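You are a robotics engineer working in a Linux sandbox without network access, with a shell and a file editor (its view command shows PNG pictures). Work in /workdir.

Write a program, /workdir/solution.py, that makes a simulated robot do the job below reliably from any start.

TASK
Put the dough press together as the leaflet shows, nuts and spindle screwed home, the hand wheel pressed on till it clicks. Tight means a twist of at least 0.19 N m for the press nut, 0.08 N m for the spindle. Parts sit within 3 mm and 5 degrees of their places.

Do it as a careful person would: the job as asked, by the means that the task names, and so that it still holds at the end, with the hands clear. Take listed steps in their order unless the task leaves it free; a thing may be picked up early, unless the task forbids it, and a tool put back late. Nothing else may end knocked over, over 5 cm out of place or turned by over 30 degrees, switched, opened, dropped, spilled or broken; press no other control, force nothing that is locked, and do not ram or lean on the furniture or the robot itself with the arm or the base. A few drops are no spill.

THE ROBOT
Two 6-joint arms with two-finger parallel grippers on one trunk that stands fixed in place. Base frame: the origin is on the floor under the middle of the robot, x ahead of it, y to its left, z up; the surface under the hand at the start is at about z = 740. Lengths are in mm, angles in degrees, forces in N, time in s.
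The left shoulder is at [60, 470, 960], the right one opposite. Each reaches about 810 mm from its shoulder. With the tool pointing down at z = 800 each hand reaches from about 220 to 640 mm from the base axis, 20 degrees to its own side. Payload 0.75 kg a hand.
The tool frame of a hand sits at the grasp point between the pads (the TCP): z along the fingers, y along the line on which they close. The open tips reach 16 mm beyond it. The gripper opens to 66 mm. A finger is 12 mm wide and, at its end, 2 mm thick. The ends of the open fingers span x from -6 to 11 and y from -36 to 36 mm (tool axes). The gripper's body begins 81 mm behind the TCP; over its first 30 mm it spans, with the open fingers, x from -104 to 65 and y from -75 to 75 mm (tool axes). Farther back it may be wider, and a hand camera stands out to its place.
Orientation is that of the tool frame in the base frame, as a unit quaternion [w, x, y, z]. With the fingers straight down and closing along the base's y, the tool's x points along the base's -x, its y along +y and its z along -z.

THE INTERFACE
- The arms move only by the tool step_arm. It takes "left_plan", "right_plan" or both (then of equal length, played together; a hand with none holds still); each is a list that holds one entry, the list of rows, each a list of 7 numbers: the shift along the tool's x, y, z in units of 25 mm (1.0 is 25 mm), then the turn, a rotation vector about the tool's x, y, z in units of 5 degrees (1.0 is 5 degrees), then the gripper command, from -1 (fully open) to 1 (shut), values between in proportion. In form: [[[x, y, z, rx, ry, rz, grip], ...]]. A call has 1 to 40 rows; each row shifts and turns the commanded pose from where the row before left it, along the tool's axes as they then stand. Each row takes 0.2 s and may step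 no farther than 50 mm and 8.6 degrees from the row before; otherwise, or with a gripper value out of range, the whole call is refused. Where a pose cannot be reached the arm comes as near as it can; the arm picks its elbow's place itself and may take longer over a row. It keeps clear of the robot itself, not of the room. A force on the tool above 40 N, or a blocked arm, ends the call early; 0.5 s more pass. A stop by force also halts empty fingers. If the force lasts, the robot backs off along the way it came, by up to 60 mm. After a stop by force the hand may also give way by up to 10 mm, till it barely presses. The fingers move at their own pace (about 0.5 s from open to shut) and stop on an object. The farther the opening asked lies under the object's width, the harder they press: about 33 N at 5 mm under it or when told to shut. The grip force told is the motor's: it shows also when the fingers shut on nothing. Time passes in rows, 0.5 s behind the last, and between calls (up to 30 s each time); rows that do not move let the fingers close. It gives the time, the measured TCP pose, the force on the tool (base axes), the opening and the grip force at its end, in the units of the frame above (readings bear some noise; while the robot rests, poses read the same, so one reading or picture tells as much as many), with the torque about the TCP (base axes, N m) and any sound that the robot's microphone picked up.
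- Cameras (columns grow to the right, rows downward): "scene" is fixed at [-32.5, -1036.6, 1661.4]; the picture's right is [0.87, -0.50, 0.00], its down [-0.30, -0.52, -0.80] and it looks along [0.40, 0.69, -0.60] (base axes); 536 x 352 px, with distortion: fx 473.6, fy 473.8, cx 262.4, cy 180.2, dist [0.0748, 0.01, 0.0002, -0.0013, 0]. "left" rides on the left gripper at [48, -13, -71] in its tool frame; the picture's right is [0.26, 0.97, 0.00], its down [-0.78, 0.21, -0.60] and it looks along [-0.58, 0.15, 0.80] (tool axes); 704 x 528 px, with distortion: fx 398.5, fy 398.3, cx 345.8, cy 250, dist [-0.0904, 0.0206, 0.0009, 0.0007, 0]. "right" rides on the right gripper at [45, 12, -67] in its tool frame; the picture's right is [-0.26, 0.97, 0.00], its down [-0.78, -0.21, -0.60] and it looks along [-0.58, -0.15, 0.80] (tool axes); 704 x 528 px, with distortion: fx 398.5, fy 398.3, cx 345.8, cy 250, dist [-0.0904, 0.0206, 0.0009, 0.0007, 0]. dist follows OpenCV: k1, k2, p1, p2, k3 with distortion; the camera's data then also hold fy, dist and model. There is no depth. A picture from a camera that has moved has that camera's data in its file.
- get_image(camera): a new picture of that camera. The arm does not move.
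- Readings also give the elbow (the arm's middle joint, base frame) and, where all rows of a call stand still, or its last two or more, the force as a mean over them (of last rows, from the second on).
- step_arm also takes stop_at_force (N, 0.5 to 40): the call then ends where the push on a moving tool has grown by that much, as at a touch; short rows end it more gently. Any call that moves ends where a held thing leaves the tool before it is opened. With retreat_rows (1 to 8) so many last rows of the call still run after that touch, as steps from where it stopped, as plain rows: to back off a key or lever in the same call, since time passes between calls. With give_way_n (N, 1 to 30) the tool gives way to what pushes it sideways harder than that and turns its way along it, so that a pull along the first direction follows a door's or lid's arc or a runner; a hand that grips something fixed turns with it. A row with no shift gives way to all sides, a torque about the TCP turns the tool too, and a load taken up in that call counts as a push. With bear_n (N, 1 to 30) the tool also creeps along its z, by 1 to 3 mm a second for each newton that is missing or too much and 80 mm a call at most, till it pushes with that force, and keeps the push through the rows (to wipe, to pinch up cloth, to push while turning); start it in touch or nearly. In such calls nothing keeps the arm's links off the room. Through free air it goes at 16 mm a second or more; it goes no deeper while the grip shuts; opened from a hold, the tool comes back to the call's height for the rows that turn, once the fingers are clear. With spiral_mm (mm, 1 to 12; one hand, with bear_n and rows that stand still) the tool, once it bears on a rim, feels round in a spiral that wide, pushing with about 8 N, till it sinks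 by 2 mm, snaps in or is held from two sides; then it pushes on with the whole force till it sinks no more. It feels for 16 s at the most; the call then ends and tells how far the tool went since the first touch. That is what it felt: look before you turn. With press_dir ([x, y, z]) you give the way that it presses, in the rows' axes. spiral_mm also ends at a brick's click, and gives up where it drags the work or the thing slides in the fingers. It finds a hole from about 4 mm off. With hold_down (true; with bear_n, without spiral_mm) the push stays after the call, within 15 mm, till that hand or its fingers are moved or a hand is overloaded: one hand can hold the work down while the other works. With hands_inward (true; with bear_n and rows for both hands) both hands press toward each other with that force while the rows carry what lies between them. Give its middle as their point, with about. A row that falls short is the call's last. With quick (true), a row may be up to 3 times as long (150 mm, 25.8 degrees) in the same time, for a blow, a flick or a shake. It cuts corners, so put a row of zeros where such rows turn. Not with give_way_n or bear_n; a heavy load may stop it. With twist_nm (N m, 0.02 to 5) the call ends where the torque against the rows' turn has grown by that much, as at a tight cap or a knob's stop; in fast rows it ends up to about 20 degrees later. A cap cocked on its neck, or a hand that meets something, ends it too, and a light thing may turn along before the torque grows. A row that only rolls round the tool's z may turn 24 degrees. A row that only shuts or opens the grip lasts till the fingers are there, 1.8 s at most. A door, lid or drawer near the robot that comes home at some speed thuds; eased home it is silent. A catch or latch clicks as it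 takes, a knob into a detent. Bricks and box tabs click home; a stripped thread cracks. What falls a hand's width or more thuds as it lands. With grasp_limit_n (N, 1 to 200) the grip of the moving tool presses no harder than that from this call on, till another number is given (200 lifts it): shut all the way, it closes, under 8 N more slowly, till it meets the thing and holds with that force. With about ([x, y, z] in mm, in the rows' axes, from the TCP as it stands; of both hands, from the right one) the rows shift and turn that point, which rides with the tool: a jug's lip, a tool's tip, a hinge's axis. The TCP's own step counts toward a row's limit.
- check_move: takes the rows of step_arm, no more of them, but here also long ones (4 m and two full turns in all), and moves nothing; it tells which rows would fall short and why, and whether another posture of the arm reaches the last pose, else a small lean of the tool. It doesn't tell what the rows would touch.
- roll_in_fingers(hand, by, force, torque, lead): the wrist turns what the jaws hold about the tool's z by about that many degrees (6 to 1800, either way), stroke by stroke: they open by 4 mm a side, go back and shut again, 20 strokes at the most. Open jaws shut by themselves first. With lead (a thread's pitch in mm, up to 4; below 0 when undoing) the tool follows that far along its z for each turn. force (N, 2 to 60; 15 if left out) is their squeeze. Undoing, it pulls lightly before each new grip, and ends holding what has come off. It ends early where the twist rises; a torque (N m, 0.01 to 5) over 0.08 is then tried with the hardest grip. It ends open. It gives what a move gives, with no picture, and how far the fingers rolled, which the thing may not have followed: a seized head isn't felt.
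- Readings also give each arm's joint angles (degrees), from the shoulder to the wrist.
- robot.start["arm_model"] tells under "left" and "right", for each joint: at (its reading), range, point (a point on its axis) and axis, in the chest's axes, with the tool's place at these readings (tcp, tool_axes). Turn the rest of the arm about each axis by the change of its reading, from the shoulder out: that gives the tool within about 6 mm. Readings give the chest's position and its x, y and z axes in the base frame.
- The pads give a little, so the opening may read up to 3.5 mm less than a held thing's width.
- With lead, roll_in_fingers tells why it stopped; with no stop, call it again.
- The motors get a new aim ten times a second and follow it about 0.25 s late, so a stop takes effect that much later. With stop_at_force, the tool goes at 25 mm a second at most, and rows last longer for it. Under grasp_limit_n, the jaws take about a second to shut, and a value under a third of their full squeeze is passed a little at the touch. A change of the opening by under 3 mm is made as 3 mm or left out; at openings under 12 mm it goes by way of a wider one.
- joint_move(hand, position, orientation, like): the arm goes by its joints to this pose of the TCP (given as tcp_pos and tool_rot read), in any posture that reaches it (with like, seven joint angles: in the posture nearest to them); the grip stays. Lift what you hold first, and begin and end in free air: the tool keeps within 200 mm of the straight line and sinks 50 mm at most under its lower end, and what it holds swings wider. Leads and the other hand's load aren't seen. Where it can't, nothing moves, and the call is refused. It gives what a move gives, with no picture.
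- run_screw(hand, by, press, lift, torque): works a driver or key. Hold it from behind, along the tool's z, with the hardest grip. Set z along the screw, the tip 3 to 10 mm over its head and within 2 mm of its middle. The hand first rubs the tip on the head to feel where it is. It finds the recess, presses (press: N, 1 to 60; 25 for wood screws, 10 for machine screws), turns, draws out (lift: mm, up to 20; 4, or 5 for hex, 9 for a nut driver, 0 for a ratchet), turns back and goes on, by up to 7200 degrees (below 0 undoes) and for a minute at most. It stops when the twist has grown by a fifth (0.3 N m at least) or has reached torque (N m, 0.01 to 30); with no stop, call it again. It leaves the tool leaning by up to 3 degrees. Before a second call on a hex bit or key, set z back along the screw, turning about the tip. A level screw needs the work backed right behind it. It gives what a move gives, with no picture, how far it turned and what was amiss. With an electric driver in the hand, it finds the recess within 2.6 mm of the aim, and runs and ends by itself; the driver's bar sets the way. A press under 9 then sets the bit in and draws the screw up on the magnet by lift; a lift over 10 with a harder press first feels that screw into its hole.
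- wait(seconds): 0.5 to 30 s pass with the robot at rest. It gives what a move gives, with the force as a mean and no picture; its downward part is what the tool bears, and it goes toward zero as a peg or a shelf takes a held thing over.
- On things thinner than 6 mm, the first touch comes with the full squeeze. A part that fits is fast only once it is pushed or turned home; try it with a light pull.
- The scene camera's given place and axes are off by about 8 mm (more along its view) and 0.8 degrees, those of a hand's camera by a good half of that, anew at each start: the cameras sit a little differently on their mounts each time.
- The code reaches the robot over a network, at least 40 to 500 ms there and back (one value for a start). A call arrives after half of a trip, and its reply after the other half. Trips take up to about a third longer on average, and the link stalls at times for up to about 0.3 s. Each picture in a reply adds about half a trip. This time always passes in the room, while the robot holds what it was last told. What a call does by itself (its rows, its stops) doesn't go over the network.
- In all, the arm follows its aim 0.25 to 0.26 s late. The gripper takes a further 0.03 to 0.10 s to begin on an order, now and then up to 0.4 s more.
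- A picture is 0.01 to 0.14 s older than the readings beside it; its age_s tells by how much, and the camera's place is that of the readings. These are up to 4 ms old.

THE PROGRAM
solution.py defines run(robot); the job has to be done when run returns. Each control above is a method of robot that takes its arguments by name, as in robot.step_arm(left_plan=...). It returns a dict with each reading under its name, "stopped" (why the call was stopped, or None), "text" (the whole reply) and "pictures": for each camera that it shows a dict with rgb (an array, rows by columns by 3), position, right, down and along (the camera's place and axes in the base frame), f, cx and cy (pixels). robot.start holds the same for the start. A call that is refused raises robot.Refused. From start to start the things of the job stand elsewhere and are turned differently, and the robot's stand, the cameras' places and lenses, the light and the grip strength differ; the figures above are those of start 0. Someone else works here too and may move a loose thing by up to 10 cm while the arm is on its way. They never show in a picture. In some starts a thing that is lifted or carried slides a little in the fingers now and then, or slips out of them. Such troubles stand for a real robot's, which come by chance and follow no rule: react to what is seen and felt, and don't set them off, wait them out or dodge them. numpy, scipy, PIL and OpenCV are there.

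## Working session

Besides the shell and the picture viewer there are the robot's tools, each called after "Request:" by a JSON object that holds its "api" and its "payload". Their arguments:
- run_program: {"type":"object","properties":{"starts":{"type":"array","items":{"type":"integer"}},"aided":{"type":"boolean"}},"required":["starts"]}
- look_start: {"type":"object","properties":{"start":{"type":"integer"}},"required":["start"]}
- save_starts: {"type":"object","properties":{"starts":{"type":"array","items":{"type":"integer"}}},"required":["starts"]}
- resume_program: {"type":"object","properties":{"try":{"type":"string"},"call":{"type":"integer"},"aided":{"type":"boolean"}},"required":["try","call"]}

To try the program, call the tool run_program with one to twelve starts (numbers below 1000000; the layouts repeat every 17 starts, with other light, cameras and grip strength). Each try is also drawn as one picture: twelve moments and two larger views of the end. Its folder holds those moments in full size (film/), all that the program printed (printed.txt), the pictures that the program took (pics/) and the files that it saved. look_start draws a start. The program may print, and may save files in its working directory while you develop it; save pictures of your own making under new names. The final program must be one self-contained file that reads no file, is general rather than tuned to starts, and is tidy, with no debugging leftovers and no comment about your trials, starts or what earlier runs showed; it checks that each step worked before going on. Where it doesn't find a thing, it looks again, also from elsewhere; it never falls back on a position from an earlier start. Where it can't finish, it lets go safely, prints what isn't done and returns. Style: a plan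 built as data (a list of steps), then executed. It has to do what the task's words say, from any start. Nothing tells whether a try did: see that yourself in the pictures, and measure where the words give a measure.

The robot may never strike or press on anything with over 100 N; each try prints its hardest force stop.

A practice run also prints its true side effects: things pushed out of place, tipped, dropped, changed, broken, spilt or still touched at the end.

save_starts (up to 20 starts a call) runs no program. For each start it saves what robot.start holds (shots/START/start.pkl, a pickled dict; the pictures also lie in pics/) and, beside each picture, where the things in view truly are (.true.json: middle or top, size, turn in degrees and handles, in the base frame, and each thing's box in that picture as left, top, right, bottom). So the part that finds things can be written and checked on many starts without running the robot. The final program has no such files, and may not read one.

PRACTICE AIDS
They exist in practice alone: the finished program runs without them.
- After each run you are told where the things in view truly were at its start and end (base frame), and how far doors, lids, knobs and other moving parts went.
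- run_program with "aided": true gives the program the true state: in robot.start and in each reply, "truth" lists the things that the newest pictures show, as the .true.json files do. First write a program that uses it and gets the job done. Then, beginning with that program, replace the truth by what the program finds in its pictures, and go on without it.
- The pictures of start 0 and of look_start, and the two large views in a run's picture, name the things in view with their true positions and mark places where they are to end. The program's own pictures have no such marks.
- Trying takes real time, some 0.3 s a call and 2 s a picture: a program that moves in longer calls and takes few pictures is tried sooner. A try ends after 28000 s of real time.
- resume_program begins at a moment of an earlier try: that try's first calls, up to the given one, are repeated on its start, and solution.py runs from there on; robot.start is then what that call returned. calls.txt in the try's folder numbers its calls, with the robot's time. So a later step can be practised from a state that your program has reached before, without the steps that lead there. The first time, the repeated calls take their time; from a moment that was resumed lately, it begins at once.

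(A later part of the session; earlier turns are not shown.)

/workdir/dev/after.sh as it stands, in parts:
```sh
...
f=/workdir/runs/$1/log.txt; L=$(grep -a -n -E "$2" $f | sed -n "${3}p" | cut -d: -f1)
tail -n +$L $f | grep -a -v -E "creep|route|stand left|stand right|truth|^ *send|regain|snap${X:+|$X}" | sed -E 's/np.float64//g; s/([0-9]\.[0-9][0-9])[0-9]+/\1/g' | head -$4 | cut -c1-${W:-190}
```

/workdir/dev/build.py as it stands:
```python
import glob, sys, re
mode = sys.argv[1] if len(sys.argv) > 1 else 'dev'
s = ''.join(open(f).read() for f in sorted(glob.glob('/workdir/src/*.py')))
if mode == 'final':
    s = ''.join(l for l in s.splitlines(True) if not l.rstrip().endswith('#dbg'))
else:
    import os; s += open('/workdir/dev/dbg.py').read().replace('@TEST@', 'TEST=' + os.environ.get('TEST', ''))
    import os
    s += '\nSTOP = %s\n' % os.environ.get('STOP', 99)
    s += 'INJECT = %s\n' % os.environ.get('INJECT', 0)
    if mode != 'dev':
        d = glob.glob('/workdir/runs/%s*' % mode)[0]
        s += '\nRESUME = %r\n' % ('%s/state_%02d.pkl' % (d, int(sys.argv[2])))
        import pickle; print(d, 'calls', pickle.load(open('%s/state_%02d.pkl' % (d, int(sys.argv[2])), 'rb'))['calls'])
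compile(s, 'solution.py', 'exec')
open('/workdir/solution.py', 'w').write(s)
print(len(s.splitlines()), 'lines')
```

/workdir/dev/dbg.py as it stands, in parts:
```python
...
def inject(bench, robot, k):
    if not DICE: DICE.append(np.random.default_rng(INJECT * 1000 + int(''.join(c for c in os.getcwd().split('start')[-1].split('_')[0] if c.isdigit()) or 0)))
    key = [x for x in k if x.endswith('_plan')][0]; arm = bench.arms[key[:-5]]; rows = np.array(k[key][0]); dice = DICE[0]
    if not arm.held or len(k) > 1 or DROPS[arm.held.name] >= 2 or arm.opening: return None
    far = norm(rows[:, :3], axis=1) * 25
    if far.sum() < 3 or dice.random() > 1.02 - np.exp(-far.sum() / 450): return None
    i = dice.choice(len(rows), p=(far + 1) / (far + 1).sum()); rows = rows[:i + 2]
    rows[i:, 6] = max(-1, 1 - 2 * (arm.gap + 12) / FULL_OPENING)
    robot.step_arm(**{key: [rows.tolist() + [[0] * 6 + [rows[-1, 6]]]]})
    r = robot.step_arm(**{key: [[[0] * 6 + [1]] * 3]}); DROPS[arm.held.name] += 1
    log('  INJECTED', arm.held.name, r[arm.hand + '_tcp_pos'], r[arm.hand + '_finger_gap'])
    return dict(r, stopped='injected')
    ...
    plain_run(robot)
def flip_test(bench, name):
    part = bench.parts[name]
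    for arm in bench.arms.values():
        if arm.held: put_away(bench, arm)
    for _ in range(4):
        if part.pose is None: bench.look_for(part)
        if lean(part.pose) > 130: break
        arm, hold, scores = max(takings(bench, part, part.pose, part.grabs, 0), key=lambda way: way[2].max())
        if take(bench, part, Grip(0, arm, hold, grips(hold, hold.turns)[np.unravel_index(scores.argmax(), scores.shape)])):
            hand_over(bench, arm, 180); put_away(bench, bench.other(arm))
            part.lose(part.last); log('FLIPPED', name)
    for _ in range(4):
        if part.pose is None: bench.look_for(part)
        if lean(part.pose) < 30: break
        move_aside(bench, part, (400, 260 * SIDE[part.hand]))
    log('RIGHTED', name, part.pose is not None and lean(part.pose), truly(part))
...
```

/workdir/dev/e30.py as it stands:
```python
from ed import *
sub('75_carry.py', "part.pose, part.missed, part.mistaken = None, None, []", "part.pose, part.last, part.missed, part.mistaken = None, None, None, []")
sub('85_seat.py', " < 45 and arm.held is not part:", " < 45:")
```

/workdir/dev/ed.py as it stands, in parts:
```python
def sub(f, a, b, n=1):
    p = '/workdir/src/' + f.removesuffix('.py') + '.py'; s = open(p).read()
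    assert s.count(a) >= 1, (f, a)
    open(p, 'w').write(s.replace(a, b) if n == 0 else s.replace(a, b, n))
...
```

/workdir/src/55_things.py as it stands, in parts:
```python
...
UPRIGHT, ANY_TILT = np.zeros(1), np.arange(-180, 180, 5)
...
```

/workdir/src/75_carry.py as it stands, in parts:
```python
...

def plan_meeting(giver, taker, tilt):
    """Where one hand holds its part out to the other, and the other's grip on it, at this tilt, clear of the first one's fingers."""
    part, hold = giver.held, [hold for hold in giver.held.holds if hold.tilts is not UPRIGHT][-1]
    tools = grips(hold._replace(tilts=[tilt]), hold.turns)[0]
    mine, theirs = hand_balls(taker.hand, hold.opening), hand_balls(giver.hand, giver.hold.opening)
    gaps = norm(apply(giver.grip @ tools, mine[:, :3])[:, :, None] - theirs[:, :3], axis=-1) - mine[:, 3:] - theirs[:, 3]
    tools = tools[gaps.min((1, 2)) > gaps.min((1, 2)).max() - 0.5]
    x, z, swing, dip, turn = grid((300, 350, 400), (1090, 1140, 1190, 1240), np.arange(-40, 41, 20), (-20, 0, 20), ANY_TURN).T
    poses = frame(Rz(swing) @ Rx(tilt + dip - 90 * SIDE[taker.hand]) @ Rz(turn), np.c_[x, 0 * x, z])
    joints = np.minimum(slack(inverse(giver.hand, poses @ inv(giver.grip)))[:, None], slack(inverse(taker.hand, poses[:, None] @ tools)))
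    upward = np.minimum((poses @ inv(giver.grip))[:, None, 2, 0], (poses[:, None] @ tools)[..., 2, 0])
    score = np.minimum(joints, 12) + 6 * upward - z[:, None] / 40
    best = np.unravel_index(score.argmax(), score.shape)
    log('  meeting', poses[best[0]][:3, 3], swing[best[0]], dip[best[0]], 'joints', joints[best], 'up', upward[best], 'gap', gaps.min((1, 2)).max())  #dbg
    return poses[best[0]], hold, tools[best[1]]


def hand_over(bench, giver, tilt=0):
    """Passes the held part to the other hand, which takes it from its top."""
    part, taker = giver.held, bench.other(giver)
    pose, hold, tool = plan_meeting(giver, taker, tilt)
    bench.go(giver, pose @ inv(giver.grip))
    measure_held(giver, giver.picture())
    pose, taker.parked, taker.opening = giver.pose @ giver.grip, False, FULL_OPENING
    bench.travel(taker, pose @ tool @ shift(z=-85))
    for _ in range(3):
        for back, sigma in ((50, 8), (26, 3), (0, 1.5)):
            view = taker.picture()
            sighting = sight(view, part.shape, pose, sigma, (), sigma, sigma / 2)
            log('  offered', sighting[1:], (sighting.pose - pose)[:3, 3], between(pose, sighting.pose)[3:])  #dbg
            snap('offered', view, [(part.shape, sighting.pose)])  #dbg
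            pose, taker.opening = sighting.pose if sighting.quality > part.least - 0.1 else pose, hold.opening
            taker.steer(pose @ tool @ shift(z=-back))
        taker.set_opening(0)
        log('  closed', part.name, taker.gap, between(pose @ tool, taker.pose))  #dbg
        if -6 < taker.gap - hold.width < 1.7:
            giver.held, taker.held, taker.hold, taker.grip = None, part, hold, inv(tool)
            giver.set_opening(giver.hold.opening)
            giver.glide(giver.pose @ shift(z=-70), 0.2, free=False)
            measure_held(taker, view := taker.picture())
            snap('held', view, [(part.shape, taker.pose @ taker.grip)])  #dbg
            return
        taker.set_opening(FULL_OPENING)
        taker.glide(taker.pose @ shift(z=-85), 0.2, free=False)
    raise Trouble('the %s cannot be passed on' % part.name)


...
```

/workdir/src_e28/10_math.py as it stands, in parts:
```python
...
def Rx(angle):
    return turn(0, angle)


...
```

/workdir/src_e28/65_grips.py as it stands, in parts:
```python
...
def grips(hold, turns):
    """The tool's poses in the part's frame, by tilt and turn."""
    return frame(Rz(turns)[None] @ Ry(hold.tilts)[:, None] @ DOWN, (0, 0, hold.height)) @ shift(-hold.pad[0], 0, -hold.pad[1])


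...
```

```bash
cd /workdir; for r in 50 51; do echo == $r; awk '/=== STEP 3/{p=1} p' runs/024_start$r/log.txt | grep -E "STEP|meeting|offered |closed|FLIPPED|RIGHTED|TROUBLE|turn over|measured|second side|set down|held " | sed 's/np.float64//g' | sed -E 's/([0-9]\.[0-9]{2})[0-9]+/\1/g' | cut -c1-170 | head -75; done
```

```text
== 50
=== STEP 3 flip ribbon die t 91.9 cpu 17.14 calls 59
  closed ribbon die 50.6 28.0 [-0.46 -0.07  0.97 -0.02  0.5  -0.35]
  held ribbon die 0.81 175.0 [ 0.44 -0.35 -0.2  -0.13 -0.14 -0.  ]
  meeting [ 400.    0. 1090.] 0 0 joints 10.76 up 0.71 gap 34.95
  held ribbon die 0.81 175.0 [ 0.09 -0.06 -0.16 -0.09 -0.08  0.  ]
  offered (0.68, 0.96, 1.12, 48.23) [ 0.25 -3.93  1.12] [-6.67 -0.95  0.43]
  offered (0.62, 0.96, 1.03, 72.85) [-1.38 -0.83  0.75] [6.25 0.03 0.17]
  offered (0.68, 0.96, 1.09, 70.82) [-0.67 -0.69  0.94] [ 0.53  0.07 -0.29]
  closed ribbon die 50.6 [ 1.15 -0.6   1.04 -0.02  0.12 -0.46]
  held ribbon die 0.69 60.0 [ 0.78  1.    0.47 -0.27  0.45 -0.  ]
  held ribbon die 0.76 60.0 [ 0.08  0.07 -0.02 -0.09  0.46 -0.01]
  set down [ 2.49  2.2   0.01 -0.13  0.27  0.02]
FLIPPED ribbon die
  measured ribbon die [ 472.19 -245.57  750.78] 180 (0.8, 0.92, 1.72, 77.11) truly [([472.0, -244.0, 752.0], -105.0)]
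  second side (0.77, 0.95, 1.71, 77.1) [-0.19 -0.58 -0.12  0.03 -0.31 -0.17]
 turn over ribbon die 8.92 right (52, 8.5) -180
  measured ribbon die [ 471.35 -245.79  751.44] 180 (0.84, 0.96, 1.8, 67.12) truly [([472.0, -244.0, 752.0], -105.0)]
  measured ribbon die [ 471.46 -245.9   751.82] 180 (0.83, 0.95, 1.78, 70.18) truly [([472.0, -244.0, 752.0], -105.0)]
  closed ribbon die 50.6 28.0 [-0.42  0.13 -0.73  0.04  0.02 -0.1 ]
  held ribbon die 0.79 60.0 [-0.1   0.13  0.2  -0.04 -0.29 -0.01]
  meeting [ 400.    0. 1090.] 0 0 joints 11.04 up 0.71 gap 34.87
  held ribbon die 0.79 60.0 [ 0.06  0.11  0.19 -0.22 -0.07 -0.  ]
  offered (0.79, 0.96, 1.4, 183.15) [0.35 4.62 0.31] [ 0.56 -0.22  0.06]
  offered (0.78, 0.95, 1.4, 182.29) [-0.24  0.03  1.12] [-0.54 -0.1  -1.45]
  offered (0.83, 0.95, 1.48, 184.48) [-0.58  0.15  0.57] [ 0.76  0.02 -1.48]
  closed ribbon die 50.2 [-0.52 -0.38  0.75  0.09 -0.02  0.31]
  held ribbon die 0.81 177.0 [-0.61  0.62 -0.53  0.11 -0.08  0.  ]
  held ribbon die 0.82 177.0 [-0.04  0.08  0.14  0.02 -0.07 -0.  ]
  set down [ 1.84 -2.25  0.49 -0.29 -0.52 -0.14]
  measured ribbon die [566.7  254.41 752.65] 0 (0.84, 0.95, 1.79, 183.97) truly [([565.0, 255.0, 752.0], -161.0)]
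RIGHTED ribbon die 0.07 [([565.0, 255.0, 752.0], -161.0)]
=== STEP 4 flip first nut t 267.1 cpu 27.4 calls 139
  closed first nut 24.3 28.7 [-0.51  0.1   0.57 -0.08  0.29  0.19]
  held first nut 0.61 61.46 [ 0.07 -0.14 -0.37 -0.01  1.06  0.01]
  meeting [ 400.    0. 1090.] 0 0 joints 11.22 up 0.7 gap 16.24
  held first nut 0.62 61.47 [ 0.08 -0.04  0.04 -0.07 -0.15  0.  ]
  offered (0.69, 0.93, 1.62, 104.89) [0.47 6.43 2.33] [ 0.51  0.78 -0.01]
  offered (0.66, 0.94, 1.59, 107.79) [-0.12  0.81  2.26] [-0.11 -0.37  0.  ]
  offered (0.61, 0.94, 1.55, 110.86) [-0.11  0.12  0.92] [-0.88 -1.25  0.01]
  closed first nut 24.5 [ 0.94 -1.01  1.56  0.49  0.24  0.9 ]
  held first nut 0.7 99.54 [-0.13 -0.84 -0.44  0.12  0.34  0.  ]
  held first nut 0.78 99.49 [0.01 0.1  0.11 0.25 0.26 0.01]
  set down [ 0.52  0.35 -0.62  0.04  0.18  0.06]
FLIPPED first nut
  measured first nut [457.85 292.5  750.85] 180 (0.78, 0.86, 1.64, 101.0) truly [([455.0, 292.0, 751.0], 136.0), ([459.0, -133.0, 747.0], 15.0)]
  second side (0.77, 0.88, 1.64, 101.45) [-0.69 -0.35 -1.72 -0.8   0.07 -0.  ]
 turn over first nut 7.32 left (25.4, 7) -180
  measured first nut [457.13 292.34 751.63] 180 (0.79, 0.93, 1.72, 106.99) truly [([455.0, 292.0, 751.0], 136.0), ([459.0, -133.0, 747.0], 15.0)]
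  measured first nut [457.1  292.36 751.91] 180 (0.78, 0.88, 1.66, 109.32) truly [([455.0, 292.0, 751.0], 136.0), ([459.0, -133.0, 747.0], 15.0)]
  closed first nut 24.3 27.8 [-1.2   0.24  0.72  0.09  0.49 -0.13]
  held first nut 0.71 102.05 [ 0.3   0.09 -0.44 -0.22  0.11  0.01]
  meeting [ 400.    0. 1090.] 0 0 joints 11.2 up 0.71 gap 14.91
  held first nut 0.69 101.15 [-0.27 -0.11 -0.62  0.23 -0.42 -0.  ]
  offered (0.73, 0.96, 1.69, 62.44) [-2.33 -5.96  3.52] [-10.65   2.85   0.04]
  offered (0.65, 0.95, 1.6, 71.22) [0.53 0.6  2.55] [ 5.15 -0.52 -0.03]
  offered (0.62, 0.95, 1.57, 75.38) [ 0.13 -0.69  1.26] [ 1.03 -0.17  0.01]
  closed first nut 24.7 [ 0.54 -0.15  0.63 -0.1  -0.15 -0.29]
  held first nut 0.62 63.5 [-0.22  0.04  1.56  1.73  0.98 -0.  ]
  held first nut 0.75 60.49 [-0.23  0.29  0.43  0.8   0.32 -0.01]
  set down [ 1.22 -1.56  0.58 -0.26 -0.12  0.1 ]
  measured first nut [ 458.09 -234.17  751.75] 0 (0.83, 0.83, 1.65, 73.36) truly [([458.0, -232.0, 751.0], -45.0), ([459.0, -133.0, 747.0], 15.0)]
RIGHTED first nut 0.09 [([458.0, -232.0, 751.0], -45.0), ([459.0, -133.0, 747.0], 15.0)]
=== STEP 5 flip yoke t 434.3 cpu 35.39 calls 219
  closed yoke 23.2 28.1 [-1.08  0.31  0.44 -0.42  0.03 -0.56]
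  held yoke 0.87 146.0 [ 0.23 -0.23  0.17 -1.   -1.11 -0.01]
  meeting [ 400.    0. 1090.] 0 0 joints 11.08 up 0.71 gap 15.32
  held yoke 0.74 146.0 [ 0.05 -0.17 -0.02 -0.39 -0.16 -0.02]
  offered (0.88, 0.68, 1.56, 108.91) [ 0.11  3.72 -1.87] [-4.23  0.02  0.03]
  offered (0.86, 0.73, 1.6, 80.0) [-0.87  1.98  0.07] [ 4.47 -0.    0.03]
  offered (0.88, 0.68, 1.56, 69.0) [-0.26  0.02 -0.01] [ 0.36 -0.04  0.07]
  closed yoke 0.0 [-7.02 -0.76 -2.89  2.57 -2.98 -0.11]
  offered (0.87, 0.71, 1.58, 86.81) [-3.46 -6.87  9.2 ] [-7.81 -4.26 -1.82]
  offered (0.9, 0.75, 1.66, 80.0) [-0.66  0.85 -0.32] [-4.72 -1.53 -0.17]
  offered (0.84, 0.7, 1.54, 71.0) [-0.22  2.43 -0.31] [ 4.77 -0.14 -0.24]
  closed yoke 0.0 [-12.08  -2.01  -4.48  -2.72  -3.73   4.62]
== 51
=== STEP 3 flip ribbon die t 96.4 cpu 17.92 calls 59
  closed ribbon die 50.4 33.1 [ 0.07  1.18 -0.64 -0.18  0.5  -0.42]
  held ribbon die 0.74 147.0 [ 0.19 -0.63  0.1   0.18 -0.4  -0.14]
  meeting [ 300.    0. 1090.] 40 -20 joints 18.41 up 0.66 gap 30.42
  held ribbon die 0.77 147.0 [-0.   -0.05 -0.09  0.21  0.03  0.01]
  offered (0.73, 0.96, 1.11, 61.87) [ 2.26  1.84 -1.92] [-2.03  2.46  0.74]
  offered (0.81, 0.96, 1.15, 70.76) [-1.08  0.4  -0.39] [ 2.31 -2.47 -0.92]
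  offered (0.73, 0.96, 1.07, 71.1) [-0.74  0.45  0.66] [ 0.06 -0.1   0.6 ]
  closed ribbon die 50.6 [-1.06  0.18  1.28  0.18 -0.69  0.76]
  held ribbon die 0.76 61.0 [-1.29  0.24 -0.75 -0.11 -0.03 -0.  ]
  held ribbon die 0.79 62.0 [ 0.1  -0.03  0.15  0.09  0.02  0.01]
  set down [ 1.44  1.34 -0.65 -0.3   0.38 -0.14]
FLIPPED ribbon die
  measured ribbon die [ 494.32 -404.76  752.07] 180 (0.78, 0.91, 1.68, 75.93) truly [([496.0, -404.0, 752.0], 16.0)]
  second side (0.81, 0.71, 1.52, 77.2) [-0.44 -0.85 -0.74 -0.12  0.11 -0.03]
 turn over ribbon die 8.86 right (52, 8.5) -180
  measured ribbon die [ 493.55 -404.25  753.04] 180 (0.81, 0.93, 1.74, 67.24) truly [([496.0, -404.0, 752.0], 16.0)]
  measured ribbon die [ 493.58 -404.47  753.03] 180 (0.81, 0.32, 1.13, 71.39) truly [([496.0, -404.0, 752.0], 16.0)]
  closed ribbon die 50.2 32.9 [ 0.41 -0.16 -0.43  0.1   0.02  0.21]
  held ribbon die 0.82 60.0 [ 0.27  0.21 -0.12  0.08  0.44  0.  ]
  meeting [ 400.    0. 1090.] 0 0 joints 11.3 up 0.71 gap 34.76
  held ribbon die 0.82 60.0 [ 0.01  0.03  0.06 -0.07  0.05  0.  ]
  offered (0.8, 0.96, 1.34, 168.78) [0.29 0.7  4.14] [ 0.3  -2.12  0.31]
  offered (0.75, 0.96, 1.31, 179.89) [-0.54 -0.1   0.83] [ 0.14  0.33 -0.34]
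  offered (0.75, 0.96, 1.25, 182.67) [-0.03  0.13  0.55] [-0.02  0.17  0.14]
  closed ribbon die 50.2 [0.55 0.66 0.11 0.03 0.1  0.34]
  held ribbon die 0.79 175.99 [ 0.06 -0.75 -1.    0.21  0.53  0.  ]
  held ribbon die 0.82 174.97 [-0.03  0.06  0.01  0.11  0.06 -0.  ]
  set down [ 0.25  1.67  1.55  0.51  0.16 -0.36]
  measured ribbon die [431.81 170.83 753.99] 0 (0.83, 0.95, 1.78, 181.23) truly [([436.0, 170.0, 752.0], -150.0)]
RIGHTED ribbon die 0.1 [([436.0, 170.0, 752.0], -150.0)]
=== STEP 4 flip first nut t 276.8 cpu 26.88 calls 134
  closed first nut 24.2 32.9 [ 1.14  0.04 -1.1   0.05  0.2   0.08]
  held first nut 0.71 62.0 [ 0.06 -0.37  0.28  0.4  -0.27 -0.03]
  meeting [ 400.    0. 1140.] 0 0 joints 16.37 up 0.71 gap 15.97
  held first nut 0.73 62.05 [-0.13  0.06  0.29 -0.07 -0.11  0.01]
  offered (0.74, 0.92, 1.66, 105.04) [0.03 1.02 2.93] [-2.16  1.23  0.03]
  offered (0.64, 0.93, 1.57, 107.67) [-0.49  0.31  1.74] [0.13 0.11 0.  ]
  offered (0.61, 0.95, 1.56, 111.69) [-0.23 -0.03  1.55] [ 0.27 -0.12  0.  ]
  closed first nut 24.2 [-0.55  0.37  2.33  0.1  -0.09 -0.19]
  held first nut 0.55 98.61 [-0.65  0.38 -0.22 -0.2  -0.33 -0.  ]
  held first nut 0.65 98.64 [-0.1  -0.01 -0.43  0.05 -0.16  0.01]
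  set down [ 0.91  0.04 -0.95  0.11  0.05  0.34]
FLIPPED first nut
  measured first nut [420.73  99.93 751.75] 180 (0.77, 0.87, 1.64, 101.0) truly [([424.0, 100.0, 751.0], -1.0)]
  second side (0.71, 0.81, 1.52, 101.15) [-0.24 -1.94 -1.64 -0.96 -0.43 -0.01]
 turn over first nut 7.39 left (25.4, 7) -180
  measured first nut [420.02 100.2  752.72] 180 (0.75, 0.94, 1.68, 106.76) truly [([424.0, 100.0, 751.0], -1.0)]
  measured first nut [420.12 100.25 753.22] 180 (0.77, 0.87, 1.64, 111.67) truly [([424.0, 100.0, 751.0], -1.0)]
  closed first nut 24.2 33.2 [-0.37 -0.31  1.11 -0.23 -0.04 -0.06]
  held first nut 0.73 104.24 [ 0.26  0.26 -0.45  0.05  0.    0.  ]
  meeting [ 400.    0. 1090.] 0 0 joints 11.3 up 0.71 gap 15.35
  held first nut 0.65 104.28 [ 0.01  0.07  0.1  -0.41  0.41  0.  ]
  offered (0.66, 0.96, 1.62, 63.53) [-1.71 -1.22 -1.72] [-11.94  -1.27  -0.16]
  offered (0.63, 0.95, 1.59, 69.88) [ 2.9  -0.42  1.6 ] [10.36  0.11 -0.07]
  offered (0.69, 0.95, 1.64, 74.06) [-0.03 -0.04  0.85] [ 1.9   0.07 -0.01]
  closed first nut 24.2 [ 0.35  0.19  0.57 -0.23  0.03 -0.34]
  held first nut 0.54 60.85 [ 0.43 -0.36 -0.37  1.02  1.07  0.  ]
  held first nut 0.6 60.55 [-0.01 -0.06 -0.53  0.93  0.81 -0.01]
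  set down [ 1.   -0.34 -0.68  0.13  0.09  0.24]
  measured first nut [396.51 -18.27 746.23] 0 (0.74, 0.94, 1.68, 70.71) truly [([398.0, -17.0, 747.0], 106.0)]
RIGHTED first nut 0.1 [([398.0, -17.0, 747.0], 106.0)]
=== STEP 5 flip yoke t 465.3 cpu 34.85 calls 219
  closed yoke 23.1 33.6 [ 0.37  0.19 -0.69 -0.02  0.47  0.05]
  held yoke 0.9 203.0 [-0.01 -0.15  0.68 -0.58 -0.07 -0.08]
  meeting [ 400.    0. 1090.] -20 0 joints 16.84 up 0.69 gap 14.93
  held yoke 0.79 203.0 [-0.04 -0.29 -0.28 -0.09 -0.04  0.02]
  offered (0.82, 0.82, 1.64, 71.0) [0.65 1.12 0.19] [ 0.73 -2.65 -0.83]
  offered (0.83, 0.84, 1.64, 72.0) [ 0.11 -0.21  0.62] [-0.58  0.83 -0.01]
  offered (0.83, 0.83, 1.66, 73.0) [-0.5  -0.49  0.62] [-0.15  0.35  0.02]
  closed yoke 25.5 [ 0.06 -0.99  1.14  0.1  -0.14  0.49]
  held yoke 0.86 58.0 [-0.15 -0.01  0.24  0.    0.99 -0.4 ]
  held yoke 0.91 57.0 [-0.35 -0.06  0.06  0.01  0.28  0.15]
  set down [ 2.57  3.9  -1.83 -0.71  0.52  0.  ]
FLIPPED yoke
```

```bash
cd /workdir; for r in 51 54 55; do echo == $r; awk '/=== STEP 5/{p=1} p' runs/024_start$r/log.txt | grep -E "STEP|meeting|closed|FLIPPED|RIGHTED|TROUBLE|turn over|measured|second side|set down" | sed 's/np.float64//g' | sed -E 's/([0-9]\.[0-9]{2})[0-9]+/\1/g' | cut -c1-150 | head -$([ $r = 51 ] && echo 50 || echo 9); done; grep -h RIGHTED runs/024_start5[45]/log.txt | cut -c1-100
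```

```text
== 51
=== STEP 5 flip yoke t 465.3 cpu 34.85 calls 219
  closed yoke 23.1 33.6 [ 0.37  0.19 -0.69 -0.02  0.47  0.05]
  meeting [ 400.    0. 1090.] -20 0 joints 16.84 up 0.69 gap 14.93
  closed yoke 25.5 [ 0.06 -0.99  1.14  0.1  -0.14  0.49]
  set down [ 2.57  3.9  -1.83 -0.71  0.52  0.  ]
FLIPPED yoke
  measured yoke [299.46   1.22 750.54] 179 (0.88, 0.92, 1.8, 161.04) truly []
  second side (0.9, 0.52, 1.42, 140.0) [ 0.09  1.23 -1.08 -0.68  0.29  0.18]
 turn over yoke 8.79 left (26, 7.5) -180
  measured yoke [299.86   1.21 751.06] 179 (0.92, 0.9, 1.81, 71.0) truly []
  measured yoke [300.18   0.84 751.43] 179 (0.88, 0.91, 1.79, 73.0) truly []
  closed yoke 25.3 33.2 [-1.08 -1.13  1.87 -0.27  0.28  0.31]
  meeting [ 400.    0. 1090.] 0 0 joints 11.64 up 0.7 gap 17.72
  closed yoke 23.1 [ 0.36  0.35  1.53 -0.67 -0.37  0.44]
  set down [ 0.36 -1.21 -0.39 -0.26 -0.02  0.24]
  measured yoke [324.22 -92.96 749.34] 0 (0.87, 0.92, 1.79, 227.53) truly [([325.0, -91.0, 750.0], 150.0)]
RIGHTED yoke 0.27 [([325.0, -91.0, 750.0], 150.0)]
=== STEP 6 flip hand wheel t 653.0 cpu 44.16 calls 304
  closed hand wheel 49.7 33.1 [-0.1   0.44  0.43 -0.07  0.63  0.02]
  meeting [ 400.    0. 1090.] 0 0 joints 10.76 up 0.61 gap 32.91
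  closed hand wheel 49.7 [0.26 0.21 1.77 0.04 0.34 0.29]
  set down [-0.41 -2.65 -0.96  0.81  0.19 -0.21]
FLIPPED hand wheel
  measured hand wheel [446.14 243.77 752.24] 180 (0.76, 0.79, 1.52, 100.0) truly [([449.0, 244.0, 752.0], -42.0)]
  second side (0.78, 0.66, 1.4, 100.0) [-0.45 -0.78 -0.26 -0.12  0.    0.06]
 turn over hand wheel 8.83 left (49.5, 7.5) -180
  measured hand wheel [445.58 244.08 752.6 ] 180 (0.68, 0.81, 1.44, 96.0) truly [([449.0, 244.0, 752.0], -42.0)]
  measured hand wheel [445.86 243.87 752.82] 180 (0.6, 0.75, 1.32, 96.0) truly [([449.0, 244.0, 752.0], -42.0)]
  closed hand wheel 49.7 33.1 [ 1.05 -0.32  0.04 -0.06 -0.23 -0.36]
  meeting [ 400.    0. 1090.] 0 0 joints 11.45 up 0.61 gap 32.37
  closed hand wheel 49.5 [-0.98  0.42  0.33  0.33 -0.45  0.67]
  set down [ 0.83 -0.04  1.79  0.07 -0.05  0.15]
  measured hand wheel [ 575.76 -367.81  753.9 ] 0 (0.73, 0.87, 1.54, 160.0) truly [([578.0, -368.0, 752.0], -77.0)]
RIGHTED hand wheel 0.07 [([578.0, -368.0, 752.0], -77.0)]
=== STEP 7 flip noodle die t 818.8 cpu 53.29 calls 380
  closed noodle die 51.0 33.3 [-0.46  1.02 -1.78 -0.01  0.52 -0.52]
  meeting [ 400.    0. 1140.] 0 0 joints 15.33 up 0.7 gap 35.29
  closed noodle die 51.3 [-0.5  -0.01  1.34  0.31 -0.34  0.49]
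  set down [-0.44  0.29 -0.72  0.1   0.04  0.2 ]
FLIPPED noodle die
  measured noodle die [ 492.47 -403.3   752.35] 180 (0.76, 0.92, 1.68, 77.01) truly [([495.0, -403.0, 752.0], -168.0)]
  second side (0.81, 0.92, 1.73, 76.83) [-0.12 -0.31  0.7  -0.87 -0.19  0.02]
 turn over noodle die 8.89 right (52, 8.5) -180
  measured noodle die [ 492.13 -403.26  752.11] 180 (0.76, 0.94, 1.7, 68.26) truly [([495.0, -403.0, 752.0], -168.0)]
  measured noodle die [ 491.88 -403.32  752.75] 179 (0.82, 0.94, 1.77, 71.33) truly [([495.0, -403.0, 752.0], -168.0)]
  closed noodle die 51.0 33.4 [ 0.69 -0.05 -0.    0.4   0.46  0.17]
  meeting [ 400.    0. 1090.] 0 0 joints 11.3 up 0.71 gap 34.29
  closed noodle die 51.0 [ 0.61  1.19  1.94 -0.03  0.27  0.41]
  set down [-0.05  2.45  1.55  0.59  0.02 -0.21]
  measured noodle die [480.99 111.1  753.9 ] 0 (0.8, 0.92, 1.72, 179.82) truly [([485.0, 110.0, 752.0], 48.0)]
== 54
=== STEP 5 flip yoke t 403.4 cpu 36.07 calls 210
  closed yoke 21.8 32.4 [ 0.36  0.69  1.48 -0.05  0.45 -0.06]
  meeting [ 400.    0. 1090.] -20 0 joints 12.92 up 0.71 gap 13.64
  closed yoke 0.0 [-9.9  -3.59 -9.55  3.92 -4.42 -1.  ]
  closed yoke 0.0 [-13.15  -6.56 -10.52   3.86  -4.75  -0.51]
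  closed yoke 0.0 [-12.53  -3.01  -3.2    3.32  -3.04  -0.46]
TROUBLE the yoke cannot be passed on
  set down [ 2.21  0.82  0.79  0.08 -0.34 -0.17]
  closed yoke 25.5 31.9 [-0.44 -0.3   1.83 -0.42  0.41 -0.27]
== 55
=== STEP 5 flip yoke t 416.8 cpu 36.76 calls 215
  closed yoke 22.2 32.8 [-2.07  0.21 -0.58 -0.07  0.89 -0.16]
  meeting [ 300.    0. 1090.] -40 0 joints 29.57 up 0.68 gap 12.95
  closed yoke 10.5 [  1.3   -8.77 -11.12   4.91   4.05  -1.78]
  closed yoke 13.3 [ 0.44 -8.67 -8.59  3.88  3.09 -2.13]
    send 9 531.8 lag [-9.06  2.7  -0.93 -1.77  1.46 -0.56] ['stopped in row 4 (left hand): the arm was blocked (hand on the other arm); the commanded 
  closed yoke 0.0 [ -0.15 -15.54 -26.69   7.41   2.06  -0.41]
TROUBLE the yoke cannot be passed on
  set down [-7.36  3.57 -5.76 -0.21  0.45 -1.09]
RIGHTED ribbon die 0.06 [([543.0, 241.0, 752.0], 15.0)]
RIGHTED first nut 0.03 [([466.0, -213.0, 751.0], -179.0), ([303.0, -198.0, 747.0], -73.0)]
RIGHTED ribbon die 0.11 [([589.0, 218.0, 752.0], 119.0)]
RIGHTED first nut 0.06 [([479.0, -198.0, 751.0], -164.0)]
```

```bash
cd /workdir/dev; cat > e31.py <<'EOF'
from ed import *
sub('75_carry.py', "def plan_meeting(giver, taker, tilt):\n    \"\"\"Where one hand holds its part out to the other, and the other's grip on it, at this tilt, clear of the first one's fingers.\"\"\"",
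    "def plan_meeting(giver, taker):\n    \"\"\"Where one hand holds its part out to the other, top first, and the other's grip on it, clear of the first one's fingers.\"\"\"")
sub('75_carry.py', "    part, hold = giver.held, [hold for hold in giver.held.holds if hold.tilts is not UPRIGHT][-1]\n    tools = grips(hold._replace(tilts=[tilt]), hold.turns)[0]",
    "    hold = giver.held.holds[-1]\n    tools = grips(hold._replace(tilts=UPRIGHT), hold.turns)[0]")
sub('75_carry.py', "Rx(tilt + dip - 90", "Rx(dip - 90")
sub('75_carry.py', "def hand_over(bench, giver, tilt=0):", "def hand_over(bench, giver):")
sub('75_carry.py', "plan_meeting(giver, taker, tilt)", "plan_meeting(giver, taker)")
s=open('dbg.py').read(); s=s[:s.index('def flip_test')]
s=s.replace("DROPS[arm.held.name] >= 2 or","DROPS[arm.held.name] >= 1 + (arm.held.hand == 'right' and arm.held.name != 'yoke') or")
open('dbg.py','w').write(s)
EOF
python e31.py; cd ..; INJECT=2 python dev/build.py; python dev/smoke.py | head -1
```

```text
2250 lines
unused: ['sys']
```

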